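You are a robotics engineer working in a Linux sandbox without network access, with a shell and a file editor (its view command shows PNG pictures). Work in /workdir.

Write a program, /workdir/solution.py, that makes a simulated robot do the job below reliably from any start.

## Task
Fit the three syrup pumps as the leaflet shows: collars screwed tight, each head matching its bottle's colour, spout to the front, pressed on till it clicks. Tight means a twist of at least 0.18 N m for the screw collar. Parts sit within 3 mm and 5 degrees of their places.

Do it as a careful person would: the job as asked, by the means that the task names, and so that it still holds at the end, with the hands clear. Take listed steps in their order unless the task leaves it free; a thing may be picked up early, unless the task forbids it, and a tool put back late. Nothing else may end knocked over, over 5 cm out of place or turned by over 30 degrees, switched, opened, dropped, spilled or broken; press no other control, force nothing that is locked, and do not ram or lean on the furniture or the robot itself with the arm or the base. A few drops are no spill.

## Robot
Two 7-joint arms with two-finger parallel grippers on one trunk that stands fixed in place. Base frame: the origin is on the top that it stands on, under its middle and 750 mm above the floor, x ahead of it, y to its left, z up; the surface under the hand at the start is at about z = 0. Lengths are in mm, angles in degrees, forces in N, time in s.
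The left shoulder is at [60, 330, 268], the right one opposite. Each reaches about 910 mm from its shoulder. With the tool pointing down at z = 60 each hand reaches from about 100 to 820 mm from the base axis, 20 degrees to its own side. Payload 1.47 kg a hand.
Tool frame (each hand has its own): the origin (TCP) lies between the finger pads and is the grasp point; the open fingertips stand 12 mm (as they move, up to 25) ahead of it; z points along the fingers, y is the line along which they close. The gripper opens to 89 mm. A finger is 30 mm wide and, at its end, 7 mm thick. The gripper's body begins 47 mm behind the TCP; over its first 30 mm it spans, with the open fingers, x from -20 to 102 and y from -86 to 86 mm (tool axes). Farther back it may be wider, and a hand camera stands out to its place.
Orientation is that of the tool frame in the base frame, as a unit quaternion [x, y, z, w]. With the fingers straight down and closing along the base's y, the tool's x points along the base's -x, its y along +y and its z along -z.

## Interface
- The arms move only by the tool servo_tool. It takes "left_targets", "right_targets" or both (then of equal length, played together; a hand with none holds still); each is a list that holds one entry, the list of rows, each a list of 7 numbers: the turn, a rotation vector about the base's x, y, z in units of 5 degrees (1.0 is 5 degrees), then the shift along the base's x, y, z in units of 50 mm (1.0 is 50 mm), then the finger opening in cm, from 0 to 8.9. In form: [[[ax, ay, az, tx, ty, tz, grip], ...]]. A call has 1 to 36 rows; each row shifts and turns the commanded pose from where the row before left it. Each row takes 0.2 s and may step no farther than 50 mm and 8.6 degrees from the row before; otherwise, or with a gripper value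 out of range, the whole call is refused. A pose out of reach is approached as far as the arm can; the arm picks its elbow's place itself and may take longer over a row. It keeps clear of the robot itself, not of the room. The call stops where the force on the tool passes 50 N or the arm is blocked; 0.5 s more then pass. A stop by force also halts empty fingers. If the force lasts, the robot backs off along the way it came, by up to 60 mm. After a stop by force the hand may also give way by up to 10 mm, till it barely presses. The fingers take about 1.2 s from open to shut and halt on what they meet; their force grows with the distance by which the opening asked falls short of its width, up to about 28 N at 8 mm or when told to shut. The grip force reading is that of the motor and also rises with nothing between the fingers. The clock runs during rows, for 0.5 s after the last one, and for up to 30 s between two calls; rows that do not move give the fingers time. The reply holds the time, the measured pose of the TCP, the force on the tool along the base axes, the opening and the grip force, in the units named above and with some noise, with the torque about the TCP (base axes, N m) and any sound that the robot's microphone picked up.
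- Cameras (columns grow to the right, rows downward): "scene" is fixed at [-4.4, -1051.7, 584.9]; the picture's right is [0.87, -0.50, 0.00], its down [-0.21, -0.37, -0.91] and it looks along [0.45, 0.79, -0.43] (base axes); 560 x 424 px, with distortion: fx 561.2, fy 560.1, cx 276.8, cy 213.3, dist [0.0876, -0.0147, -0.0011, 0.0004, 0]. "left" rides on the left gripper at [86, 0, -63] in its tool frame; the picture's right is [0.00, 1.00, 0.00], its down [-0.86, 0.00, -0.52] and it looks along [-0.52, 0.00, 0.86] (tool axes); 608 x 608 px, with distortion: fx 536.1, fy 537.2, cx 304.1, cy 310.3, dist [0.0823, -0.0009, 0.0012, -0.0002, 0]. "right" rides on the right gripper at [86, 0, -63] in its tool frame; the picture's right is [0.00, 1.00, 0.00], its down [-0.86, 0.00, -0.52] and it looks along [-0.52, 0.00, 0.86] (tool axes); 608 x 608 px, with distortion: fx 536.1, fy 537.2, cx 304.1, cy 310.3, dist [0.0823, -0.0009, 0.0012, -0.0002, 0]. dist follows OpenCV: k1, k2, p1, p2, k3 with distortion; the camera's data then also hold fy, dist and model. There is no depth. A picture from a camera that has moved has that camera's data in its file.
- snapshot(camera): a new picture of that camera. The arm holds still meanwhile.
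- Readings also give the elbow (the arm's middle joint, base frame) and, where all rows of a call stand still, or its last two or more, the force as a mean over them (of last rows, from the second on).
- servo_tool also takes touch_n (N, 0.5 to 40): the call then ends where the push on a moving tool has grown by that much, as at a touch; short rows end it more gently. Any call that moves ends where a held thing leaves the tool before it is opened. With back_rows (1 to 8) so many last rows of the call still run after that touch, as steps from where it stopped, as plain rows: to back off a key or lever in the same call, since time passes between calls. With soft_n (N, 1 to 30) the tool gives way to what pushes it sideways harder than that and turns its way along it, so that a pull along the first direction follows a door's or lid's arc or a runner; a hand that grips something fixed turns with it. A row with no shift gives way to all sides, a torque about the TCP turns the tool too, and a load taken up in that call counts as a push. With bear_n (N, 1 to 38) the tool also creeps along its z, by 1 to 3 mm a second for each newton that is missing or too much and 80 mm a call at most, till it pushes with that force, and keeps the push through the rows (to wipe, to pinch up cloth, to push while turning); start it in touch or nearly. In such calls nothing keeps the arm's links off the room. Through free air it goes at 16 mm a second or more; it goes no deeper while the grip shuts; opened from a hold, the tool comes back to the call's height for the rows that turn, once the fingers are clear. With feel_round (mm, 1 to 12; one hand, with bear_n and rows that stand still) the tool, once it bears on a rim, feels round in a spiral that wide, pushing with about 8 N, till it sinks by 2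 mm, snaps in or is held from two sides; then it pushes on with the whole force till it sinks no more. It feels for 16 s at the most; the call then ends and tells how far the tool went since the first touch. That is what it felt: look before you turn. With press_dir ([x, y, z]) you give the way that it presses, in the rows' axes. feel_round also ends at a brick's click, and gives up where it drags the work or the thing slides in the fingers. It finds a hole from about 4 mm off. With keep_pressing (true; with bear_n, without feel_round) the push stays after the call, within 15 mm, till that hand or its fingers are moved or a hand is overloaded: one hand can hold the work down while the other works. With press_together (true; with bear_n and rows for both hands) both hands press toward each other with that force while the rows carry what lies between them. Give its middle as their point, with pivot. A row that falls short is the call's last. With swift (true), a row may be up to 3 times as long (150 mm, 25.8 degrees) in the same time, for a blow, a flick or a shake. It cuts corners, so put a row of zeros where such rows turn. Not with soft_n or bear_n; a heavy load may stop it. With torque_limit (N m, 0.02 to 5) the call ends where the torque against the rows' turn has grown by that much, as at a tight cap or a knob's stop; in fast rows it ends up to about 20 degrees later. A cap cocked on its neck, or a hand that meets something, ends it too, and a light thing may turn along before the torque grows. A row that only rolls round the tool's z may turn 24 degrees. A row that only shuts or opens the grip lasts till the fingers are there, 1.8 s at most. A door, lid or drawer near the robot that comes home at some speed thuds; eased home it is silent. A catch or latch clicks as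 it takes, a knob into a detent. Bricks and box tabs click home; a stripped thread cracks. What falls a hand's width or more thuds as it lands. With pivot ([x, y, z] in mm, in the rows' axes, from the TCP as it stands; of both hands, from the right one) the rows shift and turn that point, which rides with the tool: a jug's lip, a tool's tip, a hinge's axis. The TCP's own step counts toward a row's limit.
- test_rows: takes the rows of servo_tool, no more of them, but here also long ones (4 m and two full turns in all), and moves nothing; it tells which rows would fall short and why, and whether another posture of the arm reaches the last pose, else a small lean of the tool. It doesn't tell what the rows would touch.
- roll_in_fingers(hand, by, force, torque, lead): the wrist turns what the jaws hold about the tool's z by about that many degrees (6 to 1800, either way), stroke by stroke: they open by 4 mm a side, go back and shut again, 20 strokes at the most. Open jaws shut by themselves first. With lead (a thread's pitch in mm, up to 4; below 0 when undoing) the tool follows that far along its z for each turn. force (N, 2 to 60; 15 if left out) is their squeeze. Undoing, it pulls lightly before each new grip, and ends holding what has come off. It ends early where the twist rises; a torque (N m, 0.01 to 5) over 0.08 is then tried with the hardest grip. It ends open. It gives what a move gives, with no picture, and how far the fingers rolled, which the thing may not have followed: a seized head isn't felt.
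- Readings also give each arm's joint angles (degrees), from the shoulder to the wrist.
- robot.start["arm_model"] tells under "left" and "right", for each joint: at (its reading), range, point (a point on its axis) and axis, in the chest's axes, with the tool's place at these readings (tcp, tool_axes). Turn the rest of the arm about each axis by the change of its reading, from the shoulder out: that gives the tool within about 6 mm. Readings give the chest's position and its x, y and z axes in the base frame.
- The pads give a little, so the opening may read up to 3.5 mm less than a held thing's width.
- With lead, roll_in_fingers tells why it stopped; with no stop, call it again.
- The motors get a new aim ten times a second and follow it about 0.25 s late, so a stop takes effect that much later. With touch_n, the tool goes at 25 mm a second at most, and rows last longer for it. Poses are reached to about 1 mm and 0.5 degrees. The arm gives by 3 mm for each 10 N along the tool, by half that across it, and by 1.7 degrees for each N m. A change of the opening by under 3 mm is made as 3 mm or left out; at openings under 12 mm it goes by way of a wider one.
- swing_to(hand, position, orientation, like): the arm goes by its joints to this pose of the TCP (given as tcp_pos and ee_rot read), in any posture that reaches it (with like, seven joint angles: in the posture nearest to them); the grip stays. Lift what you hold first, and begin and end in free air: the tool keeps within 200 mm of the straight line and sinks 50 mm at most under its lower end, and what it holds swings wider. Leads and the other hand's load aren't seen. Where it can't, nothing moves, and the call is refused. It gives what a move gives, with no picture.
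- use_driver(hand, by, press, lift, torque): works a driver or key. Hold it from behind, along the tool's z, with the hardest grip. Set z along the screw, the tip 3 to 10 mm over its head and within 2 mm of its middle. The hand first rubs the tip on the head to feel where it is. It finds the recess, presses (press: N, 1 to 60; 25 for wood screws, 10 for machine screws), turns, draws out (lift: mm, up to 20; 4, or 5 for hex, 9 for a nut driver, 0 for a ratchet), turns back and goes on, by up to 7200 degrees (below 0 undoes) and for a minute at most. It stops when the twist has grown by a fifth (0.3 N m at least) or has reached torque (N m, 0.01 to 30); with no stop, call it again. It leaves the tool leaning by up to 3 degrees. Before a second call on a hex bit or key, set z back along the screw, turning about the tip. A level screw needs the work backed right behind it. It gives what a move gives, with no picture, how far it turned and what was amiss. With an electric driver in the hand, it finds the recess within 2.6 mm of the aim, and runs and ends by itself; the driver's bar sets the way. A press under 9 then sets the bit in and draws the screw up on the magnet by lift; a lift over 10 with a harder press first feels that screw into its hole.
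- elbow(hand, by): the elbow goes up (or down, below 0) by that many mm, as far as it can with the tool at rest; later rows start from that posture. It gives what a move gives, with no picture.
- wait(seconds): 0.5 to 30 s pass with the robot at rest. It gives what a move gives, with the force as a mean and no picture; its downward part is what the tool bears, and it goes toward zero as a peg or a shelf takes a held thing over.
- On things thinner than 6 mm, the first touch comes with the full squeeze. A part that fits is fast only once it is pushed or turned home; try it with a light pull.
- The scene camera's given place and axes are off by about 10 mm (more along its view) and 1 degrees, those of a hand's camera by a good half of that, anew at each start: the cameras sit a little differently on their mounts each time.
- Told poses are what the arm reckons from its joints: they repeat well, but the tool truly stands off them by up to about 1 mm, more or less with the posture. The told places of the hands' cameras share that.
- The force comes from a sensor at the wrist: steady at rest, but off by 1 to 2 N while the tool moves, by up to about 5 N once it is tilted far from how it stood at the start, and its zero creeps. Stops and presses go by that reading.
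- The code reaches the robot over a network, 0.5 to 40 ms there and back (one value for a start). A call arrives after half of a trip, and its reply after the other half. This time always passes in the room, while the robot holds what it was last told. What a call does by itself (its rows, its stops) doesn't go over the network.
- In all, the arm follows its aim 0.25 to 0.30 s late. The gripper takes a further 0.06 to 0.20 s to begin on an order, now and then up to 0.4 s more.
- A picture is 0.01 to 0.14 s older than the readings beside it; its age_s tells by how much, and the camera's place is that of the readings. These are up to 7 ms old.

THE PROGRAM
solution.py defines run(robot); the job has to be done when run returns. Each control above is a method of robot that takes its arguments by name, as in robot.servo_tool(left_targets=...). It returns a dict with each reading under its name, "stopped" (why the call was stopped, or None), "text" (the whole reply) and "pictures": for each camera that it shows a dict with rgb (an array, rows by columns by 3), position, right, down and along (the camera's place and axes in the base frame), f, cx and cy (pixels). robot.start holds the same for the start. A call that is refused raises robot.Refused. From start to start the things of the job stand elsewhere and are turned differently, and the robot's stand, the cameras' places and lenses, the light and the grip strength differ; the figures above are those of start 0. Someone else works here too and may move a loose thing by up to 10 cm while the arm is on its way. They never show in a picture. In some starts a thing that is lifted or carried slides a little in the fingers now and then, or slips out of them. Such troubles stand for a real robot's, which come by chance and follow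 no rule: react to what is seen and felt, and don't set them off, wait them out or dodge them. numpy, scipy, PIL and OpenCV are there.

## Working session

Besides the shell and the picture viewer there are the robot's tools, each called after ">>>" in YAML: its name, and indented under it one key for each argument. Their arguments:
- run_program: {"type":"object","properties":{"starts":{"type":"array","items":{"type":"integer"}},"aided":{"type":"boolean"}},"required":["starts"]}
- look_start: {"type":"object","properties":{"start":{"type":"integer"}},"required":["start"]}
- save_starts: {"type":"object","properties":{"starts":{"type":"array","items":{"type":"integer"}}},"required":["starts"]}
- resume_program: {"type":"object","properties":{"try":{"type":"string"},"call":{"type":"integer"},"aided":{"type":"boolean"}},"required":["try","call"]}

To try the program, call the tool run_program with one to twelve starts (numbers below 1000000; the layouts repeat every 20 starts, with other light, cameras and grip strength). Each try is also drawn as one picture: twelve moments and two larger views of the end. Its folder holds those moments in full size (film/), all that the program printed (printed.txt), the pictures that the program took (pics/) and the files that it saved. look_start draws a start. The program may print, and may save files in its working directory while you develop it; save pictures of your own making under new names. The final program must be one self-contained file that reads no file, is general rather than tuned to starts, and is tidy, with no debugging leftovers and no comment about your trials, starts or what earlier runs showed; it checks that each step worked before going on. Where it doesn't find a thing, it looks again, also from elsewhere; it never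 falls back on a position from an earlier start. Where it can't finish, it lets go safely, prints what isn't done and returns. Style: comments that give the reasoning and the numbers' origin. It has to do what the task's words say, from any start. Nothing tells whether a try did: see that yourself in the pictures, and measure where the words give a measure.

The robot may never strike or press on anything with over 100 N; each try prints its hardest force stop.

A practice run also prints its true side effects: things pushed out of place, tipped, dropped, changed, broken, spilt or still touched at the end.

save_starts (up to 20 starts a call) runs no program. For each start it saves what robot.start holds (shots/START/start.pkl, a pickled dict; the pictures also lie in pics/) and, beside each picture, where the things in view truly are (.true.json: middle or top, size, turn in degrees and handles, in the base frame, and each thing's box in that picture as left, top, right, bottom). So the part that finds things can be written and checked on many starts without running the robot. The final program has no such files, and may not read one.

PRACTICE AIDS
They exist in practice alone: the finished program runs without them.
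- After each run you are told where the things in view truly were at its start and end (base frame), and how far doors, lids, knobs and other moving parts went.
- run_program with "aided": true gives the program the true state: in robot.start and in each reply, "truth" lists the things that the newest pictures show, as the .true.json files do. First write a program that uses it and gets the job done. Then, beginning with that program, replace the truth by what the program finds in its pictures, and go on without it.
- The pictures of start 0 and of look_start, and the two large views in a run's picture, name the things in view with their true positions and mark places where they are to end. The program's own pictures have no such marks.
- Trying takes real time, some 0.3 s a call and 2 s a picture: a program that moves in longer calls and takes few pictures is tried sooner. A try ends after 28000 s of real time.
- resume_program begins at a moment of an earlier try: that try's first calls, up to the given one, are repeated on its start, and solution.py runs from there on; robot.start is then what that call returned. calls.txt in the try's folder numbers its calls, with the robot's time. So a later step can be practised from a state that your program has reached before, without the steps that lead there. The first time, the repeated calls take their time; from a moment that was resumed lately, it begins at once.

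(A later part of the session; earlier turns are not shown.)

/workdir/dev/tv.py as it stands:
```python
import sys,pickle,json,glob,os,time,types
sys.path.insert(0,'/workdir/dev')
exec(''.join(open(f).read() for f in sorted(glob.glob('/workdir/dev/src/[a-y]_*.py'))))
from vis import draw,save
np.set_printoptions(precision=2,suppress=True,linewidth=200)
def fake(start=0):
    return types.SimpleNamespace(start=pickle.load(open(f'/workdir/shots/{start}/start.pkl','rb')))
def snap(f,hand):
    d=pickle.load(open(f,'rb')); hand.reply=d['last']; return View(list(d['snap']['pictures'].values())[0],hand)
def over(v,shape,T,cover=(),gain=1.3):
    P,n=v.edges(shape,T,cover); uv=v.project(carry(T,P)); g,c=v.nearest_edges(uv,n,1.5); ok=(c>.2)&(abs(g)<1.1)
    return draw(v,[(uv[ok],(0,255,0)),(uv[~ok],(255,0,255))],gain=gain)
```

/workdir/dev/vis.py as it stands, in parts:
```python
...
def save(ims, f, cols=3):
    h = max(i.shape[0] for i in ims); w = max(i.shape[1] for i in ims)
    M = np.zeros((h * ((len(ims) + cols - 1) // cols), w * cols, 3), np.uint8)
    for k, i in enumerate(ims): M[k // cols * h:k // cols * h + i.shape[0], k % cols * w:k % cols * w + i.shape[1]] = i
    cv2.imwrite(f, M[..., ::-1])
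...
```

```bash
cd /workdir/dev; sed -n 300,560p src/f_job.py; cat hooks.py mkres.py make.sh
```

```text
        T, _ = next(self.placings(kind, self.hold, self.width, bottle), (None, None))
        if T is None:
            raise Trouble(f'the {kind.name} cannot be brought to its bottle in this grip')
        self.tried.append(T)
        seat = inv(station.rim(bottle)) @ T @ self.hold
        top = 0 if kind is PUMP else PUMP.surface[:, 2].max()
        meets = top - kind.surface[:, 2].min() - kind.home[2, 3]        # the first possible contact, over home
        self.travel(station.rim(bottle) @ seat @ up(meets + 60) @ inv(self.hold))
        for gap in (32, 4):     # the part hides what lies less than about 30 mm under it
            view = self.check_hold()
            station.track_rack([view])
            rim = refine(stack(station.fitted[bottle]), station.rim(bottle), [view], (1, 1, 0.4, 0.3, 0.3, 0))[0]
            T = rim @ seat @ up(meets + gap) @ inv(self.hold)
            hand.go(T, careful=True)
        hand.settle(T)
        return rim @ seat

    def put_on(self, bottle):
        """Lower the held part onto the bottle till it bears, and let go."""
        hand, kind = self.hand, self.held.kind
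        home = self.line_up(bottle)
        axis, zero = home[:3, 2], hand.force

        def height():
            return (inv(home) @ hand.tool @ self.hold)[2, 3]

        hand.heard = ''
        hand.move(pose(-axis * (height() + 2)) @ hand.aim, touch_n=4)
        # A pump's cone finds its own way. A collar or a head has only 1 mm of play, and catches on the
        # pump's flange or stem 12 to 15 mm over home; it is then tried round about that spot.
        caught, over = 30 if kind is PUMP else 11.2, pose(2.5 * axis) @ hand.aim
        for nudge in [*1.3 * circle(6), *2.6 * circle(9)]:
            if caught < height() < 20:
                hand.move(pose(2.5 * axis) @ hand.aim)
                hand.move(pose(nudge) @ over, rest=1)
                hand.move(pose(-axis * (height() + 2)) @ hand.aim, touch_n=4)
        if height() > caught:
            raise Trouble(f'the {kind.name} met something on its way down')
        if kind is HEAD:        # far enough onto the stem to stay there
            self.press(axis, zero, 15)
        self.relax(zero)
        self.release()

    # ------------------------------------------------------------ the leaflet's steps

    def seat_pump(self, bottle):
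        """A pump only has to rest on the neck."""
        self.examine(PUMP, bottle)

    def reach_collar(self, collar, bottle):
        """Bring the open fingers round a collar on its bottle, with the tool on the bottle's axis."""
        hand, (height, self.width) = self.hand, COLLAR.grips[0]
        height += COLLAR.home[2, 3] + self.station.offset(collar, bottle)[2, 3] - 6 + fingertip(self.width)
        hand.set_grip(self.width + PLAY)
        self.travel(self.upright(bottle, height))
        hand.settle(self.upright(bottle, height))

    def twist_tight(self):
        """Turn the collar on in small steps till the wrist reads a twist of TIGHT, which takes some 12 degrees.
        Pressing down by 5 mm meanwhile, with about 10 N, keeps the rack from turning along."""
        hand, twist = self.hand, 0
        hand.move(hand.aim, rest=3)
        zero, unloaded = hand.force, hand.read('moment')
        hand.set_grip(0)
        hand.move(hand.aim @ up(5))
        for _ in range(25):
            if twist > TIGHT or hand.move(hand.aim @ spin(1.5), rest=3):
                break
            twist = (unloaded - hand.read('moment')) @ hand.tool[:3, 2]
        hand.move(hand.aim @ up(-5), rest=1)
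        return twist > TIGHT

    def tighten_collar(self, bottle):
        """Screw the collar down. One that is tight while it still stands high is cross-threaded."""
        self.reach_collar(self.examine(COLLAR, bottle), bottle)
        try:        # the thread has three turns, and up to one more passes before it catches
            tight = any(self.hand.roll(720) for _ in range(3)) and self.twist_tight()
        finally:
            self.release()
        collar = self.examine(COLLAR, bottle)
        if tight and self.station.offset(collar, bottle)[2, 3] > 2.5:
            self.reach_collar(collar, bottle)
            self.hand.roll(-1260)
            self.release()
            raise Trouble('the collar jammed before it was down')
        if not tight:
            raise Trouble('the collar did not come tight')

    def turn_head(self, head, angle):
        """Turn a head on its stem."""
        hand = self.hand
        turns = [head.pose @ spin(share * angle) @ inv(head.pose) for share in (0, 0.5, 1)]
        for T, width in self.grips(head):
            if hand.joints_for(self.lifted(T), *(turn @ T for turn in turns)) is not None:
                zero = self.take(head, T, width)
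                try:
                    self.relax(zero)
                    hand.go(head.pose @ spin(angle) @ inv(head.pose) @ hand.aim)
                    self.relax(zero)
                finally:
                    self.release()
                return
        raise Trouble('the head cannot be gripped to turn it')

    def click_head(self, head, bottle):
        """The pads slip at 29 N and a head may need up to 45, so the shut fingertips press on its top."""
        hand, axis = self.hand, self.station.rim(bottle)[:3, 2]
        hand.set_grip(0)
        over = self.upright(bottle, HEAD.home[2, 3] + self.station.offset(head, bottle)[2, 3] + fingertip(0) + 5)
        self.travel(over)
        zero, hand.heard = hand.force, ''
        hand.move(over @ up(10), touch_n=3)
        self.press(axis, zero, 48)
        hand.move(over, rest=1)
        self.rise()
        hand.set_grip(60)

    def fasten_head(self, bottle):
        """Turn and press the head till it is seen home: well within the 3 mm and 5 degrees allowed."""
        pressed = 'snap' in self.hand.heard
        for _ in range(7):
            head = self.examine(HEAD, bottle)
            off = self.station.offset(head, bottle)
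            if abs(bearing(off[:3, 0])) > 2.5:
                self.turn_head(head, np.clip(-bearing(off[:3, 0]), -70, 70))
            elif off[2, 3] > 2 or not pressed:
                self.click_head(head, bottle)
                pressed = True
            else:
                return
        raise Trouble('the head does not go home')

    # ------------------------------------------------------------ parts that can't be taken as they lie

    def shift(self, thing, bottle):
        """Move a part that is upside down or hemmed in, so that no grip takes it to its bottle. Having
        moved it, this ends the attempt like any trouble, so that the next begins by looking."""
        for T, width in itertools.islice(self.grips(thing), 40):
            part = self.better_place(thing, inv(T) @ thing.pose, width, bottle)
            if part is not None:
                tool = part @ inv(thing.pose) @ T
                self.pick(thing, T, width)
                self.travel(self.aloft(tool))
                self.set_down()
                raise Trouble(f'the {thing.kind.name} had to be laid down elsewhere first')

    def drag(self, thing):
        """Where no grip fits, press the shut fingertips lightly on the part and draw it 60 mm into the open.
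        This too ends the attempt."""
        if thing.middle[2] > 45:        # it is in the holder or on a bottle
            return
        hand, obstacles = self.hand, self.station.obstacles(thing)
        points, middle = carry(thing.pose, thing.kind.surface), thing.middle
        top = np.r_[middle[:2], points[norm((points - middle)[:, :2], axis=1) < 20, 2].max()]
        centre = np.mean([place for places in self.station.places.values() for place in places], axis=0)

        def merit(way):
            # The hand can't point straight down within 250 mm of its shoulder.
            at = middle[:2] + way[:2]
            gaps = [min(room(points[::10] + share * way, obstacles), 50) for share in (0.2, 0.5, 1)]
            return sum(gaps) + min(norm(at - hand.shoulder[:2]), 270) - 0.1 * norm(at - centre)

        for way, ahead in itertools.product(sorted(60 * circle(12), key=merit, reverse=True)[:4], (0, 12)):
            options = []
            for lean, side, yaw in itertools.product((0, 15, 30, 45), range(0, 360, 45), range(0, 360, 30)):
                turn = spin(side) @ downward(0, lean) @ spin(yaw)
                lowest = (*np.clip(-100 * turn[2, :2], (-15, -7), (15, 7)), fingertip(0))
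                T = pose(top + ahead * unit(way) - carry(turn, lowest)) @ turn
                if (lean or not side) and room(carry(pose(way) @ T, hand_points(0)), obstacles) > 3:
                    options.append((0.3 * lean, T, thing.pose, -PLAY))
            for T, _ in self.workable(options, thing.kind, thing):
                if hand.joints_for(self.lifted(T), T, pose(way) @ T) is not None:
                    self.tried.append(T)
                    self.rise()
                    hand.set_grip(0)
                    self.travel(up(12) @ T)
                    zero, hand.heard = hand.force, ''
                    hand.move(up(-8) @ T, touch_n=3)
                    self.press(np.array([0, 0, 1]), zero, 4)
                    hand.move(pose(way) @ hand.aim, touch_n=12)
                    hand.go(up(20) @ hand.tool)
                    raise Trouble(f'the {thing.kind.name} had to be drawn into the open first')

    # ------------------------------------------------------------ the whole

    def deliver(self, kind, bottle):
        """Bring a part of this kind onto the bottle, unless one sits there already."""
        station = self.station
        things = [t for t in station.loose if t.kind is kind and t.colour in (None, bottle)]
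        if any(station.sits_on(thing, bottle) for thing in things):
            return
        # One that is caught on this bottle has to come off before any other can go on.
        things = ([thing for thing in things if station.bottle_under(thing) == bottle]
                  or [thing for thing in things if not any(station.sits_on(thing, other) for other in range(3))])
        # Where three grips have failed, something unknown is in the way, such as the board's edge.
        for thing in things:
            if sum(norm(T[:3, 3] - thing.middle) < 45 for T in self.tried) >= 3:
                self.drag(thing)
        plan = next(((thing, *grip) for thing in things for grip in self.plans(thing, bottle)), None)
        if not plan:
            for thing in things:
                self.shift(thing, bottle)
                self.drag(thing)
            raise Trouble(f'no {kind.name} is seen where the hand can take it')
        self.pick(*plan)
        self.put_on(bottle)

    def fit(self, kind, bottle):
        """Deliver and fasten one part, starting over from a fresh look after any trouble."""
        station, self.tried, self.hand.heard = self.station, [], ''
        fasten = {PUMP: self.seat_pump, COLLAR: self.tighten_collar, HEAD: self.fasten_head}[kind]
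        for attempt in range(ATTEMPTS):
            try:
                if attempt or station.rack is None:
                    self.survey()
                self.deliver(kind, bottle)
                fasten(bottle)
                station.loose = [thing for thing in station.loose if not station.sits_on(thing, bottle)]
                station.fitted[bottle] += 1
                return
            except Trouble as trouble:
                print(f'{COLOURS[bottle].capitalize()} bottle: {trouble}.')
                self.let_go()
        station.rack = None     # so the next step begins by looking

    def let_go(self):
        """Put back whatever is still held, or else put it down right here, and lift the hand clear."""
        for attempt in range(3):
            if self.hand.opening < self.width - 4:
                self.held = None
            with contextlib.suppress(Trouble):
                if self.held:
                    if not attempt:
                        self.travel(self.aloft(self.held.pose @ inv(self.hold)))
                    self.set_down()
                return self.rise()
        raise Trouble('the hand cannot get clear')

    def work(self):
        if not self.idle.swing(pose((250, 545, 400)) @ downward(180)):
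            raise Trouble('the left arm cannot get out of the way')
        # The second round is for what had to be left in the first; there is more room by then.
        for _, (number, kind), bottle in itertools.product(range(2), enumerate(KINDS), range(3)):
            if self.station.fitted[bottle] == number:
                self.fit(kind, bottle)
        self.let_go()


def run(robot):
    job = Job(robot)
    try:
        job.work()
    except (Trouble, robot.Refused) as trouble:
        print(f'Stopped: {trouble}.')
    for colour, count in zip(COLOURS, job.station.fitted):
        if count < 3:
            print(f'Not done on the {colour} bottle: {", ".join(kind.name for kind in KINDS[count:])}.')


# ================= practice-only hooks (not in the final program) =================
import pickle, time, traceback, functools, sys
np.set_printoptions(precision=2, suppress=True, linewidth=200)
_run = run
_T0 = time.time()
_clock = [0]
_truth = [None]
_print = print
_LOG = sys.stdout if 'REPLAY' in globals() else open('log.txt', 'w')
def _log(*a): _print(f'[{_clock[0]:6.1f}|{time.time()-_T0:5.0f}]', *a, flush=True, file=_LOG)
def print(*a):
    if 'REPLAY' not in globals(): _print(*a)
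    _log('>>>', *a)
def _P(T): return f'{T[:3,3]} {turn_of(T)}' if T is not None else 'None'
class _Rec:
    def __init__(s, r):
        s.r = r; s.start = r.start; s.Refused = r.Refused; s.log = [('start', {}, s.strip(r.start))]; s.pic = 0; s.n = 0
    def strip(s, rep):
        rep = dict(rep)
        if rep.get('pictures'):
            rep['pictures'] = {k: {**v, 'rgb': cv2.imencode('.png', v['rgb'])[1]} for k, v in rep['pictures'].items()}
        return rep
    def __getattr__(s, name):
        def call(**kw):
            try: rep = getattr(s.r, name)(**kw)
            except s.Refused as e:
                s.log.append((name, kw, str(e))); _log('REFUSED', name, e); raise
            s.n += 1
            s.log.append((name, kw, s.strip(rep))); _clock[0] = rep.get('clock', _clock[0])
            if name == 'snapshot':
                s.pic += 1; _log(f'    pic {s.pic} (call {s.n})')
                if 'truth' in rep: _truth[0] = rep['truth']
            if name == 'test_rows' and 'short' in rep['text']: _log('  test_rows', rep['text'])
            if rep.get('heard') or rep.get('stopped') or name == 'roll_in_fingers':
                _log(f'  call {s.n}', name, 'heard', rep.get('heard'), 'stopped', str(rep.get('stopped'))[:60], rep.get('right_tcp_pos'), rep.get('right_contact_force'), 'w', rep.get('right_gripper_width'), rep.get('fingers rolled', ''), rep.get('strokes', ''))
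            return rep
        return call
def _wrap(cls, name, show):
    if not hasattr(cls, name): print('no hook for', name); return
    f = getattr(cls, name)
    @functools.wraps(f)
    def g(self, *a, **k):
        r = f(self, *a, **k); show(self, r, *a); return r
    setattr(cls, name, g)
def _near(at, word):
    ts = [t for t in (_truth[0] or []) if word(t['name'])]
    if not ts: return ''
    t = min(ts, key=lambda t: norm(np.subtract(t['centre'], at)))
    return f"| true {t['centre']} yaw {t['yaw']} tilt {t['tilt']}"
_WORD = {'pump': lambda n: 'pump' in n and 'head' not in n and 'holder' not in n, 'collar': lambda n: 'collar' in n, 'head': lambda n: 'head' in n}
def _T(x): return f"{x.kind.name} {x.colour} {x.pose[:3,3]} tilt {tilt_of(x.pose):.1f} yaw {bearing(x.pose[:3,0]):.1f} s {x.support:.2f} n {len(x.sightings)}"
def _show_station(S):
    _log('SURVEY rack', _P(S.rack), 'fitted', S.fitted)
    for x in S.loose: _log('    ', _T(x))
_wrap(Job, 'survey', lambda j, r, *a: _show_station(j.station))
_wrap(Station, 'calibrate', lambda s, r, h, v: _log('calibrate', round(r, 2), _P(inv(h.told_mount) @ h.mount)))
_wrap(Job, 'examine', lambda j, r, kind, b: _log('EXAMINE', kind.name, b, 'off', _P(j.station.offset(r, b)), round(r.support, 2), 'rack yaw %.1f' % bearing(j.station.rack[:3, 0]), _near(r.pose[:3, 3], _WORD[kind.name])))
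_wrap(Job, 'press', lambda j, r, axis, zero, f: _log('press:', f, j.hand.tool[:3, 3], 'F', j.hand.force - zero, j.hand.heard))
_wrap(Job, 'pick', lambda j, r, thing, T, w: _log('PICKED', _T(thing), 'w', j.hand.opening, 'tool z', j.hand.tool[:3, 2], j.hand.read('joint angles')))
_wrap(Job, 'line_up', lambda j, r, b: _log('lined up', b, 'off', _P(inv(r) @ j.hand.tool @ j.hold), 'tool z', j.hand.tool[:3, 2]))
_wrap(Job, 'turn_head', lambda j, r, h, a: _log('TURNED', h.colour, round(a, 1)))
_wrap(Job, 'set_down', lambda j, r: _log('SET DOWN'))
_locate = locate
def locate(shape, T, views, leeway, cover=()):
    r = _locate(shape, T, views, leeway, cover)
    _log(f'    locate[{sys._getframe(1).f_code.co_name}]', 'moved', _P(inv(T) @ r[0]), 'support', round(r[1], 2))
    if 'SHOW' in globals(): SHOW(sys._getframe(1).f_code.co_name, shape, r[0], views, cover)
    return r
_move = Hand.move
def _m(self, T, rest=0, **o):
    r = _move(self, T, rest, **o)
    if rest == 3: _log('      step', self.tool[:3, 3], 'F', self.force, 'M', self.read('moment'), self.reply.get('heard') or '')
    return r
Hand.move = _m
def run(robot):
    rec = _Rec(robot)
    try: _run(rec)
    except Exception: print(traceback.format_exc())
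    _log('END')
    if 'REPLAY' not in globals():
        b = pickle.dumps(rec.log)
        for i in range(0, len(b), 30000000): open(f'replay.{i // 30000000:02d}', 'wb').write(b[i:i + 30000000])
# mkres.py RUN "[2,2,1]" [stop_after] : practice build that takes the job up from a resumed moment
import sys,re,os
run,fitted=sys.argv[1:3]; text=open(f'/workdir/runs/{run}/log.txt').read()
places={k:[tuple(float(x) for x in m.split())[:2] for m in re.findall(k+r' \S+ \[(.*?)\] tilt',text)[:3]] for k in('pump','collar','head')}
open('x_res.py','w').write(f'''
_init0 = Job.__init__
def _i0(self, robot):
    robot.start = dict(robot.start); robot.start['pictures'] = {{s: robot.snapshot(camera=s)['pictures'][s] for s in ('left', 'right')}}
    if hasattr(robot, 'log'): robot.log[:] = [('start', {{}}, robot.strip(robot.start))]; robot.pic = 0
    _init0(self, robot); S = self.station
    S.fitted = {fitted}; S.touched = True; S.places = {{k: {places}[k.name] for k in KINDS}}
Job.__init__ = _i0
''' + (f'''
_fit0 = Job.fit
def _f0(self, kind, b):
    _fit0(self, kind, b)
    if sum(self.station.fitted) >= {sys.argv[3]}: raise Trouble('TEST far enough')
Job.fit = _f0
''' if len(sys.argv)>3 else ''))
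os.system('./make.sh x_res.py')
#!/bin/bash
# make.sh [extra.py]: practice build; make.sh final: the clean program
cd /workdir/dev
if [ "$1" = final ]; then cat src/[a-y]_*.py > ../solution.py; else cat src/[a-y]_*.py hooks.py $1 > ../solution.py; fi
python3 -m py_compile ../solution.py && rm -rf ../__pycache__ && wc -l ../solution.py
```

```bash
cd /workdir/runs/029_start210; ls; ls film pics | head -40; cat printed.txt | head -40; sed -n 405,490p calls.txt | cut -c1-260
```

```text
calls.txt
film
film.png
pics
printed.txt
solution.py
film:
00_0s.png
01_81s.png
02_132s.png
03_199s.png
04_309s.png
05_636s.png
06_1038s.png
07_1375s.png
08_1695s.png
09_1980s.png
10_2457s.png
11_2983s.png

pics:
000_left.json
000_left.png
000_right.json
000_right.png
000_scene.json
000_scene.png
007_right.json
007_right.png
010_right.json
010_right.png
014_right.json
014_right.png
017_right.json
017_right.png
021_right.json
021_right.png
025_right.json
025_right.png
028_right.json
028_right.png
036_right.json
036_right.png
039_right.json
039_right.png
046_right.json
Red bottle: the head is not as it was seen.
Red bottle: the head had to be drawn into the open first.
Red bottle: the head had to be drawn into the open first.
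Red bottle: the head had to be drawn into the open first.
Red bottle: the head had to be drawn into the open first.
Red bottle: the head had to be drawn into the open first.
Red bottle: the head had to be drawn into the open first.
Red bottle: the head had to be drawn into the open first.
Red bottle: the head had to be drawn into the open first.
Red bottle: the head had to be drawn into the open first.
Red bottle: the head had to be drawn into the open first.
Red bottle: the head had to be drawn into the open first.
Red bottle: the head had to be drawn into the open first.
Red bottle: the head had to be drawn into the open first.
Red bottle: the head had to be drawn into the open first.
Red bottle: the head had to be drawn into the open first.
Red bottle: the head had to be drawn into the open first.
Red bottle: the head had to be drawn into the open first.
Red bottle: the head had to be drawn into the open first.
Red bottle: the head had to be laid down elsewhere first.
Not done on the red bottle: head.
405 927.4 s swing_to
406 929.1 s servo_tool
407 929.2 s snapshot
408 935.9 s swing_to
409 936.8 s servo_tool
410 936.8 s snapshot
411 940.0 s swing_to
412 940.9 s servo_tool
413 940.9 s snapshot
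414 944.0 s swing_to
415 945.0 s servo_tool
416 945.0 s snapshot
417 967.3 s servo_tool
418 970.1 s swing_to
419 971.0 s servo_tool
420 971.0 s test_rows
421 981.4 s servo_tool
422 982.8 s servo_tool
423 984.1 s servo_tool
424 985.5 s servo_tool
425 988.5 s servo_tool
426 988.5 s test_rows
427 989.6 s servo_tool
428 989.6 s test_rows
429 992.2 s servo_tool
430 994.2 s servo_tool
431 995.4 s swing_to
432 996.4 s servo_tool
433 996.4 s snapshot
434 998.1 s swing_to
435 999.1 s servo_tool
436 999.1 s snapshot
437 1001.3 s swing_to
438 1003.1 s servo_tool
439 1003.1 s snapshot
440 1005.2 s swing_to
441 1007.0 s servo_tool
442 1007.0 s snapshot
443 1014.3 s swing_to
444 1015.3 s servo_tool
445 1015.3 s snapshot
446 1018.4 s swing_to
447 1019.4 s servo_tool
448 1019.4 s snapshot
449 1022.5 s swing_to
450 1023.5 s servo_tool
451 1023.5 s snapshot
452 1038.3 s swing_to
453 1039.3 s servo_tool
454 1039.3 s snapshot
455 1040.9 s swing_to
456 1041.9 s servo_tool
457 1041.9 s snapshot
458 1044.0 s swing_to
459 1045.0 s servo_tool
460 1045.0 s snapshot
461 1046.8 s swing_to
462 1047.8 s servo_tool
463 1047.8 s snapshot
464 1049.7 s swing_to
465 1050.7 s servo_tool
466 1050.7 s snapshot
467 1053.3 s swing_to
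468 1055.1 s servo_tool
469 1055.1 s snapshot
470 1084.4 s servo_tool
471 1088.1 s swing_to
472 1089.1 s servo_tool
473 1089.1 s test_rows
474 1099.7 s servo_tool
475 1101.2 s servo_tool
476 1102.6 s servo_tool
477 1104.0 s servo_tool
478 1105.3 s servo_tool
479 1108.3 s servo_tool
480 1108.3 s test_rows
481 1109.4 s servo_tool
482 1109.5 s test_rows
483 1112.0 s servo_tool
484 1114.0 s servo_tool
485 1117.6 s swing_to
486 1118.5 s servo_tool
487 1118.5 s snapshot
488 1120.9 s swing_to
489 1121.9 s servo_tool
490 1121.9 s snapshot
```

```bash
cd /workdir/dev; cat t24.py; echo ------; cat t31.py; echo ------; cat t28.py; echo -----; cat ed.py; cat lg.sh; cat base.py | head -60
```

```text
# Monte Carlo: parts moved by up to 10 cm
exec(open('/workdir/dev/t11.py').read().split("if __name__")[0])
seed=int(sys.argv[1]); N=int(sys.argv[2]); only=eval(sys.argv[3]) if len(sys.argv)>3 else None
tot=easy=0
def case(i):
    rng=np.random.default_rng([seed,i]); s=int(rng.integers(20)); job=setup(s); S=job.station
    n=int(rng.integers(1,3)); kind=KINDS[n]; b=int(rng.integers(3)); S.fitted=[n+1 if i<b else n for i in range(3)]
    mine=[t for t in S.loose if t.kind is kind]; th=mine[b]
    S.loose=[t for t in S.loose if KINDS.index(t.kind)>n]+(mine[b+1:] if kind is HEAD else [])
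    home=th.pose.copy()
    while True:
        a=rng.uniform(0,2*np.pi); r=rng.uniform(40,100); th.pose=pose((r*np.cos(a),r*np.sin(a),0))@home@spin(rng.uniform(-45,45))
        P=carry(th.pose,kind.surface); gap=room(P,S.obstacles())
        if gap>8 and (abs(carry(inv(job.board),th.pose[:3,3])[:2])<(285,135)).all(): break
    S.loose.append(th); return s,job,th,b,gap
for i in only or range(N):
    s,job,th,b,gap=case(i); S=job.station; kind=th.kind
    if gap>55 and norm(th.pose[:2,3]-(60,-330))>260: easy+=1; continue
    t0=time.time(); plan=next(job.plans(th,b),None); head=f'{i} lay {s:2} {kind.name:6} b{b} {th.pose[:2,3].round()} yaw {bearing(th.pose[:3,0]):.0f} gap {gap:.0f} base {norm(th.pose[:2,3]-(60,-330)):.0f}:'
    if plan: tot+=1; continue
    for k,(T,w) in enumerate(itertools.islice(job.grips(th),40)):
        L=job.better_place(th,inv(T)@th.pose,w,b)
        if L is not None: print(head,'SHIFT',k,f'{time.time()-t0:.0f}s',flush=True); break
    else: print(head,'NO PLAN, grips:',len(list(job.grips(th))),f'{time.time()-t0:.0f}s',flush=True)
print('easy',easy,'planned',tot)
------
# collars and heads close by the tray's side
exec(open('/workdir/dev/t11.py').read().split("if __name__")[0])
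for s in map(int,sys.argv[1:]):
  for kind,d,x in ((COLLAR,64,0),(COLLAR,66,60),(COLLAR,70,-100),(HEAD,60,0),(HEAD,66,80)):
    job=setup(s); S=job.station; n=KINDS.index(kind); S.fitted=[n+1,n+1,n]
    S.loose=[t for t in S.loose if KINDS.index(t.kind)>n]
    side=-1 if S.rack[0,1]>0 else 1
    at=carry(S.rack,(x,side*d,0)); th=Thing(kind,2 if kind is HEAD else None,pose((*at[:2],kind.waits))@spin(bearing(S.rack[:3,1]*side)+60)); S.loose.append(th)
    t0=time.time(); plan=next(job.plans(th,2),None)
    print(s,kind.name,d,x,at[:2].round(),'NO PLAN' if not plan else f'lean {180-tilt_of(plan[0]):.0f} hold {(inv(plan[0])@th.pose)[:3,3]}',f'{time.time()-t0:.0f}s',flush=True)
    if not plan:
            class Stop(Exception): pass
            def stop(*a): raise Stop
            job.pick=job.rise=stop
            for f,a in ((job.shift,(th,2)),(job.drag,(th,))):
                try: f(*a)
                except Stop: print('    ',f.__name__,th.kind.name,f'{time.time()-t0:.0f}s',job.tried[-1][:3,2:].T.round(2).ravel() if job.tried else ''); break
            else: print('    STUCK',f'{time.time()-t0:.0f}s')
------
# redo recorded surveys offline: run, sim time of the SURVEY line
exec(open('/workdir/dev/rv.py').read())
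def redo(R,when):
    L=R.text.split('\n'); k=[i for i,l in enumerate(L) if 'SURVEY' in l and abs(float(l[1:7])-when)<2][0]
    j=max(i for i in range(k) if '>>>' in L[i] or i==0); ns=[int(m) for l in L[j:k] for m in re.findall(r'pic (\d+)',l)]
    vs=[R.view(i) for i in ns]; S=R.job.station=Station(); S.touched=True
    m=re.findall(r'rack \[(.*?)\] \[(.*?)\] fitted (.*)',L[k])[0]; S.rack=pose(*[[float(x) for x in a.split()] for a in m[:2]]); S.fitted=eval(m[2])
    for kind in KINDS: S.places[kind]=[tuple(float(x) for x in m.split())[:2] for m in re.findall(kind.name+r' \S+ \[(.*?)\] tilt',R.text)[:3]]
    close=[v for v in vs if v.tool[2,3]<300 and abs(v.tool[2,2])>0.99][:3]
    t0=time.time(); S.find_parts(vs,close)
    if any(map(S.missing,KINDS)): S.find_fallen(vs)
    print(R.name,when,len(vs),len(close),f'{time.time()-t0:.0f}s')
    for x in S.loose:
        if tilt_of(x.pose)>5 or S.bottle_under(x) is not None or x.support<0.65: print(f'   {x.kind.name} {x.colour} mid {x.middle.round()} tilt {tilt_of(x.pose):.0f} axis {bearing(x.pose[:3,2]):.0f} s {x.support:.2f} on {S.bottle_under(x)}')
    for l in L[k:k+16]:
        if 'TRUE' in l: print('   ',l[16:])
    print('    missing',[S.missing(kd) for kd in KINDS],flush=True)
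    return S
def plan(R,S):
    job=R.job; job.hand.reply=R.job.hand.robot.start
    for th in list(S.loose):
        if not (tilt_of(th.pose)>5 or S.bottle_under(th) is not None): continue
        n=KINDS.index(th.kind); bs=[th.colour] if th.colour is not None else [S.bottle_under(th)] if S.bottle_under(th) is not None else [i for i in range(3) if S.fitted[i]==n][:1]
        for b in bs:
            t0=time.time(); p=next(job.plans(th,b),None)
            if p: print('    direct',th.kind.name,f'lean {180-tilt_of(inv(th.pose)@p[0]):.0f} offv {180-tilt_of(p[0]):.0f} w {p[1]}'); continue
            class Stop(Exception): pass
            def stop(*a): raise Stop
            job.pick=job.rise=stop
            for f,a in ((job.shift,(th,b)),(job.drag,(th,))):
                try: f(*a)
                except Stop: print('    ',f.__name__,th.kind.name,f'{time.time()-t0:.0f}s',job.tried[-1][:3,2:].T.round(2) if job.tried else ''); break
            else: print('    NO PLAN')
if __name__=='__main__':
  for spec in sys.argv[1:]:
    name,ws=spec.split(':'); R=Run(name)
    for w in ws.split(','): plan(R,redo(R,float(w)))
-----
def edit(p,*pairs):
    s=open(p).read()
    for a,b in pairs:
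        assert s.count(a)==1,(p,a,s.count(a))
        s=s.replace(a,b)
    open(p,'w').write(s)
#!/bin/bash
# lg.sh run from to : log lines between these sim times
awk -v a=$2 -v b=$3 '{t=substr($0,2,6)+0; if (t>=a && t<=b) print}' /workdir/runs/$1/log.txt | grep -v "      step" | sed 's/|[ 0-9]*\]/]/; s/stopped stopped in row/row/; s/(right hand): the force on the tool//' | tr -s ' ' | cut -c1-${4:-175}
import pickle
import numpy as np
from scipy.spatial.transform import Rotation as Rot

def down(yaw, tilt=0.0):
    """tool pointing down, camera looking toward azimuth yaw; tilt>0 leans the fingers toward that azimuth"""
    return Rot.from_euler('z', yaw, degrees=True) * Rot.from_euler('y', 180 - tilt, degrees=True)

class Arm:
    def __init__(s, robot, side):
        s.r, s.side = robot, side
        s.last = robot.start
        s.grip = min(89, robot.start[side + '_gripper_width'])
        s.n = 0
    @property
    def p(s): return np.array(s.last[s.side + '_tcp_pos'], float)
    @property
    def R(s): return Rot.from_quat(s.last[s.side + '_ee_rot'])
    def rows(s, rows, **kw):
        s.last = s.r.servo_tool(**{s.side + '_targets': [[list(map(float, r)) for r in rows]]}, **kw)
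        return s.last
    def go(s, p, R=None, step=40, astep=8, **kw):
        R = s.R if R is None else R
        d = np.array(p, float) - s.p
        w = np.degrees((R * s.R.inv()).as_rotvec())
        n = int(max(1, np.ceil(np.linalg.norm(d) / step), np.ceil(np.linalg.norm(w) / astep)))
        rows = [[*(w / n / 5), *(d / n / 50), s.grip / 10]] * n
        for i in range(0, n, 36):
            r = s.rows(rows[i:i + 36], **kw)
            if r['stopped']: print('STOP', r['stopped']); break
        return r
    def setgrip(s, w, n=1):
        s.grip = w
        return s.rows([[0] * 6 + [w / 10]] * n)
    def snap(s, cam=None, name=None):
        cam = cam or s.side
        r = s.r.snapshot(camera=cam)
        s.n += 1
        pickle.dump({'snap': r, 'last': s.last}, open(f'snap_{name or s.side + str(s.n)}.pkl', 'wb'))
        return r
    def look(s, target, dist, yaw, elev=59, **kw):
        R = down(yaw, 58.8 - elev)
        along = R.apply([-0.5188, 0, 0.8549])
        cam = np.array(target, float) - along * dist
        r = s.go(cam - R.apply([86, 0, -63]), R)
        return r

class Kin:
    def __init__(s, robot_start, side):
        m = robot_start['arm_model'][side]
        s.at = np.array(m['at']); s.pt = np.array(m['point']) + robot_start['chest position']; s.ax = np.array(m['axis'])
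        s.ax /= np.linalg.norm(s.ax, axis=1)[:, None]
        s.tcp = np.array(m['tcp']) + robot_start['chest position']; s.R0 = Rot.from_matrix(np.array(m['tool_axes']).T)
        s.rng = np.array(m['range'])
    def fk(s, q):
        R, t = np.eye(3), np.zeros(3); P = []; A = []
        for i in range(7):
            p = R @ s.pt[i] + t; a = R @ s.ax[i]; P.append(p); A.append(a)
            Ri = Rot.from_rotvec(a * np.radians(q[i] - s.at[i])).as_matrix()
            R = Ri @ R; t = Ri @ (t - p) + p
```

View /workdir/runs/029_start210/pics/410_right.png

```text
The path /workdir/runs/029_start210/pics/410_right.png does not exist. Please provide a valid path.
```

```bash
cd /workdir/runs/029_start210; ls pics | grep png | tr '\n' ' ' | cut -c1-3000; cat /workdir/dev/t11.py
```

```text
000_left.png 000_right.png 000_scene.png 007_right.png 010_right.png 014_right.png 017_right.png 021_right.png 025_right.png 028_right.png 036_right.png 039_right.png 046_right.png 055_right.png 058_right.png 075_right.png 079_right.png 087_right.png 090_right.png 097_right.png 1005_right.png 1008_right.png 1011_right.png 1014_right.png 1017_right.png 1020_right.png 1023_right.png 1026_right.png 1029_right.png 1032_right.png 1035_right.png 1038_right.png 1041_right.png 105_right.png 1060_right.png 1063_right.png 1066_right.png 1069_right.png 1072_right.png 1075_right.png 1078_right.png 1081_right.png 1084_right.png 1087_right.png 108_right.png 1090_right.png 1093_right.png 1096_right.png 1114_right.png 1117_right.png 1120_right.png 1123_right.png 1126_right.png 1129_right.png 1132_right.png 1135_right.png 1138_right.png 1141_right.png 1144_right.png 1147_right.png 1150_right.png 1168_right.png 1171_right.png 1174_right.png 1177_right.png 1180_right.png 1183_right.png 1186_right.png 1189_right.png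 1192_right.png 1195_right.png 1198_right.png 1201_right.png 1204_right.png 1223_right.png 1226_right.png 1229_right.png 122_right.png 1232_right.png 1235_right.png 1238_right.png 1241_right.png 1244_right.png 1247_right.png 1250_right.png 1253_right.png 1256_right.png 1259_right.png 125_right.png 1277_right.png 1280_right.png 1283_right.png 1286_right.png 1289_right.png 1292_right.png 1295_right.png 1298_right.png 1301_right.png 1304_right.png 1307_right.png 1310_right.png 1313_right.png 132_right.png 1331_right.png 1335_right.png 1338_right.png 1341_right.png 1344_right.png 1347_right.png 1350_right.png 1353_right.png 1356_right.png 1359_right.png 1362_right.png 1365_right.png 1368_right.png 136_right.png 1391_right.png 1394_right.png 1397_right.png 1400_right.png 1403_right.png 1407_right.png 1410_right.png 1413_right.png 1416_right.png 1419_right.png 1422_right.png 1425_right.png 1428_right.png 142_right.png 1434_right.png 1437_right.png 1443_right.png 150_right.png 153_right.png 169_right.png 173_right.png 180_right.png 183_right.png 189_right.png 197_right.png 200_right.png 215_right.png 219_right.png 246_right.png 250_right.png 256_right.png 259_right.png 266_right.png 273_right.png 276_right.png 291_right.png 294_right.png 316_right.png 319_right.png 326_right.png 329_right.png 335_right.png 342_right.png 345_right.png 360_right.png 363_right.png 389_right.png 392_right.png 399_right.png 405_right.png 408_right.png 411_right.png 414_right.png 417_right.png 420_right.png 423_right.png 441_right.png 444_right.png 447_right.png 450_right.png 454_right.png 457_right.png 460_right.png 478_right.png 481_right.png 484_right.png 487_right.png 490_right.png 493_right.png 496_right.png 500_right.png 503_right.png 506_right.png 509_right.png 512_right.png 515_right.png 534_right.png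 537_right.png 540_right.png 543_right.png 546_right.png 549_right.png 552_right.png 570_right.png 573_right.png 576_right.png 579_right.png 582_right.png 585_right.png 588_right.
exec(open('/workdir/dev/tv.py').read())
import lay
def setup(s):
    job=Job(fake(s)); S=job.station; heads=0
    for t in lay.things(s):
        c=np.array(t['centre'],float)
        if t['name']=='syrup rack': S.rack=pose((c[0],c[1],143),(0,0,t['yaw']))
        if t['name']=='syrup pump': S.loose.append(Thing(PUMP,None,pose((c[0],c[1],130)))); S.places[PUMP].append(tuple(c[:2]))
        if t['name']=='screw collar': S.loose.append(Thing(COLLAR,None,pose((c[0],c[1],28))))
        if t['name']=='pump head':
            T=pose((c[0],c[1],34),(0,0,t['yaw']-90))@pose((-0,0,0)); S.loose.append(Thing(HEAD,heads,T)); heads+=1
    if len(S.places[PUMP])<3:
        h=[t for t in lay.things(s) if t['name']=='pump holder'][0]; a=np.radians(h['yaw']+90); c=np.array(h['centre'][:2])+70*np.array([np.cos(a),np.sin(a)])
        S.loose.insert(0,Thing(PUMP,None,pose((*c,130)))); S.places[PUMP].append(tuple(c))
    for t in S.loose:
        if t.kind is not PUMP: S.places[t.kind].append(tuple(t.pose[:2,3]))
    job.board=[pose((*t['centre'][:2],0),(0,0,t['yaw'])) for t in lay.things(s) if 'board' in t['name']][0]
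    return job
if __name__=='__main__':
  for s in map(int,sys.argv[1:]):
    job=setup(s); S=job.station; print('start',s,len(S.loose),S.rack[:3,3],bearing(S.rack[:3,0]))
    for kind in KINDS:
        for b in range(3):
            t0=time.time(); job.tried=[]
            things=[t for t in S.loose if t.kind is kind and t.colour in (None,b)]
            plan=next(((thing,*g) for thing in things for g in job.plans(thing,b)),None)
            if not plan: print('  ',kind.name,b,'NO PLAN',[t.pose[:3,3] for t in things]); S.fitted[b]+=1; continue
            th,T,w=plan; P,_=next(job.placings(kind,inv(T)@th.pose,w,b))
            S.loose.remove(th); 
            off=inv(S.rim(b)@kind.home)@P@inv(T)@th.pose
            S.fitted[b]+=1
            print(f'   {kind.name:6} {b} at {th.pose[:3,3]} lean {180-tilt_of(T):.0f} cam {bearing(T[:3,0]):.0f} w {w} tcp z {T[2,3]:.1f} -> cam {bearing(P[:3,0]):.0f} yawoff {bearing(off[:3,0]):.0f}  {time.time()-t0:.1f}s',
              [job.hand.joints_for(job.aloft(job.upright(b,140,sd))) is not None for sd in (-120,0,120)], job.hand.joints_for(job.lifted(job.upright(b,20)),job.upright(b,20)) is not None)
```

```bash
cd /workdir/runs/029_start210/pics; python3 -c "
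from PIL import Image
ims=[Image.open(f'{n}_right.png') for n in ('405','408','411','414','417','420')]
W=Image.new('RGB',(608*3,608*2))
for i,m in enumerate(ims): W.paste(m,(608*(i%3),608*(i//3)))
W.save('/workdir/dev/m.png')"; cat 405_right.json
```

```text
{"position": [412.1, -340.4, 471.2], "right": [-0.0398, -0.9992, -0.0025], "down": [-0.9808, 0.0385, 0.1912], "along": [-0.1909, 0.0101, -0.9816], "f": 536.1, "cx": 304.1, "cy": 310.3, "fy": 537.2, "dist": [0.0823, -0.0009, 0.0012, -0.0002, 0], "model": "radial", "age_s": 0.027}
```

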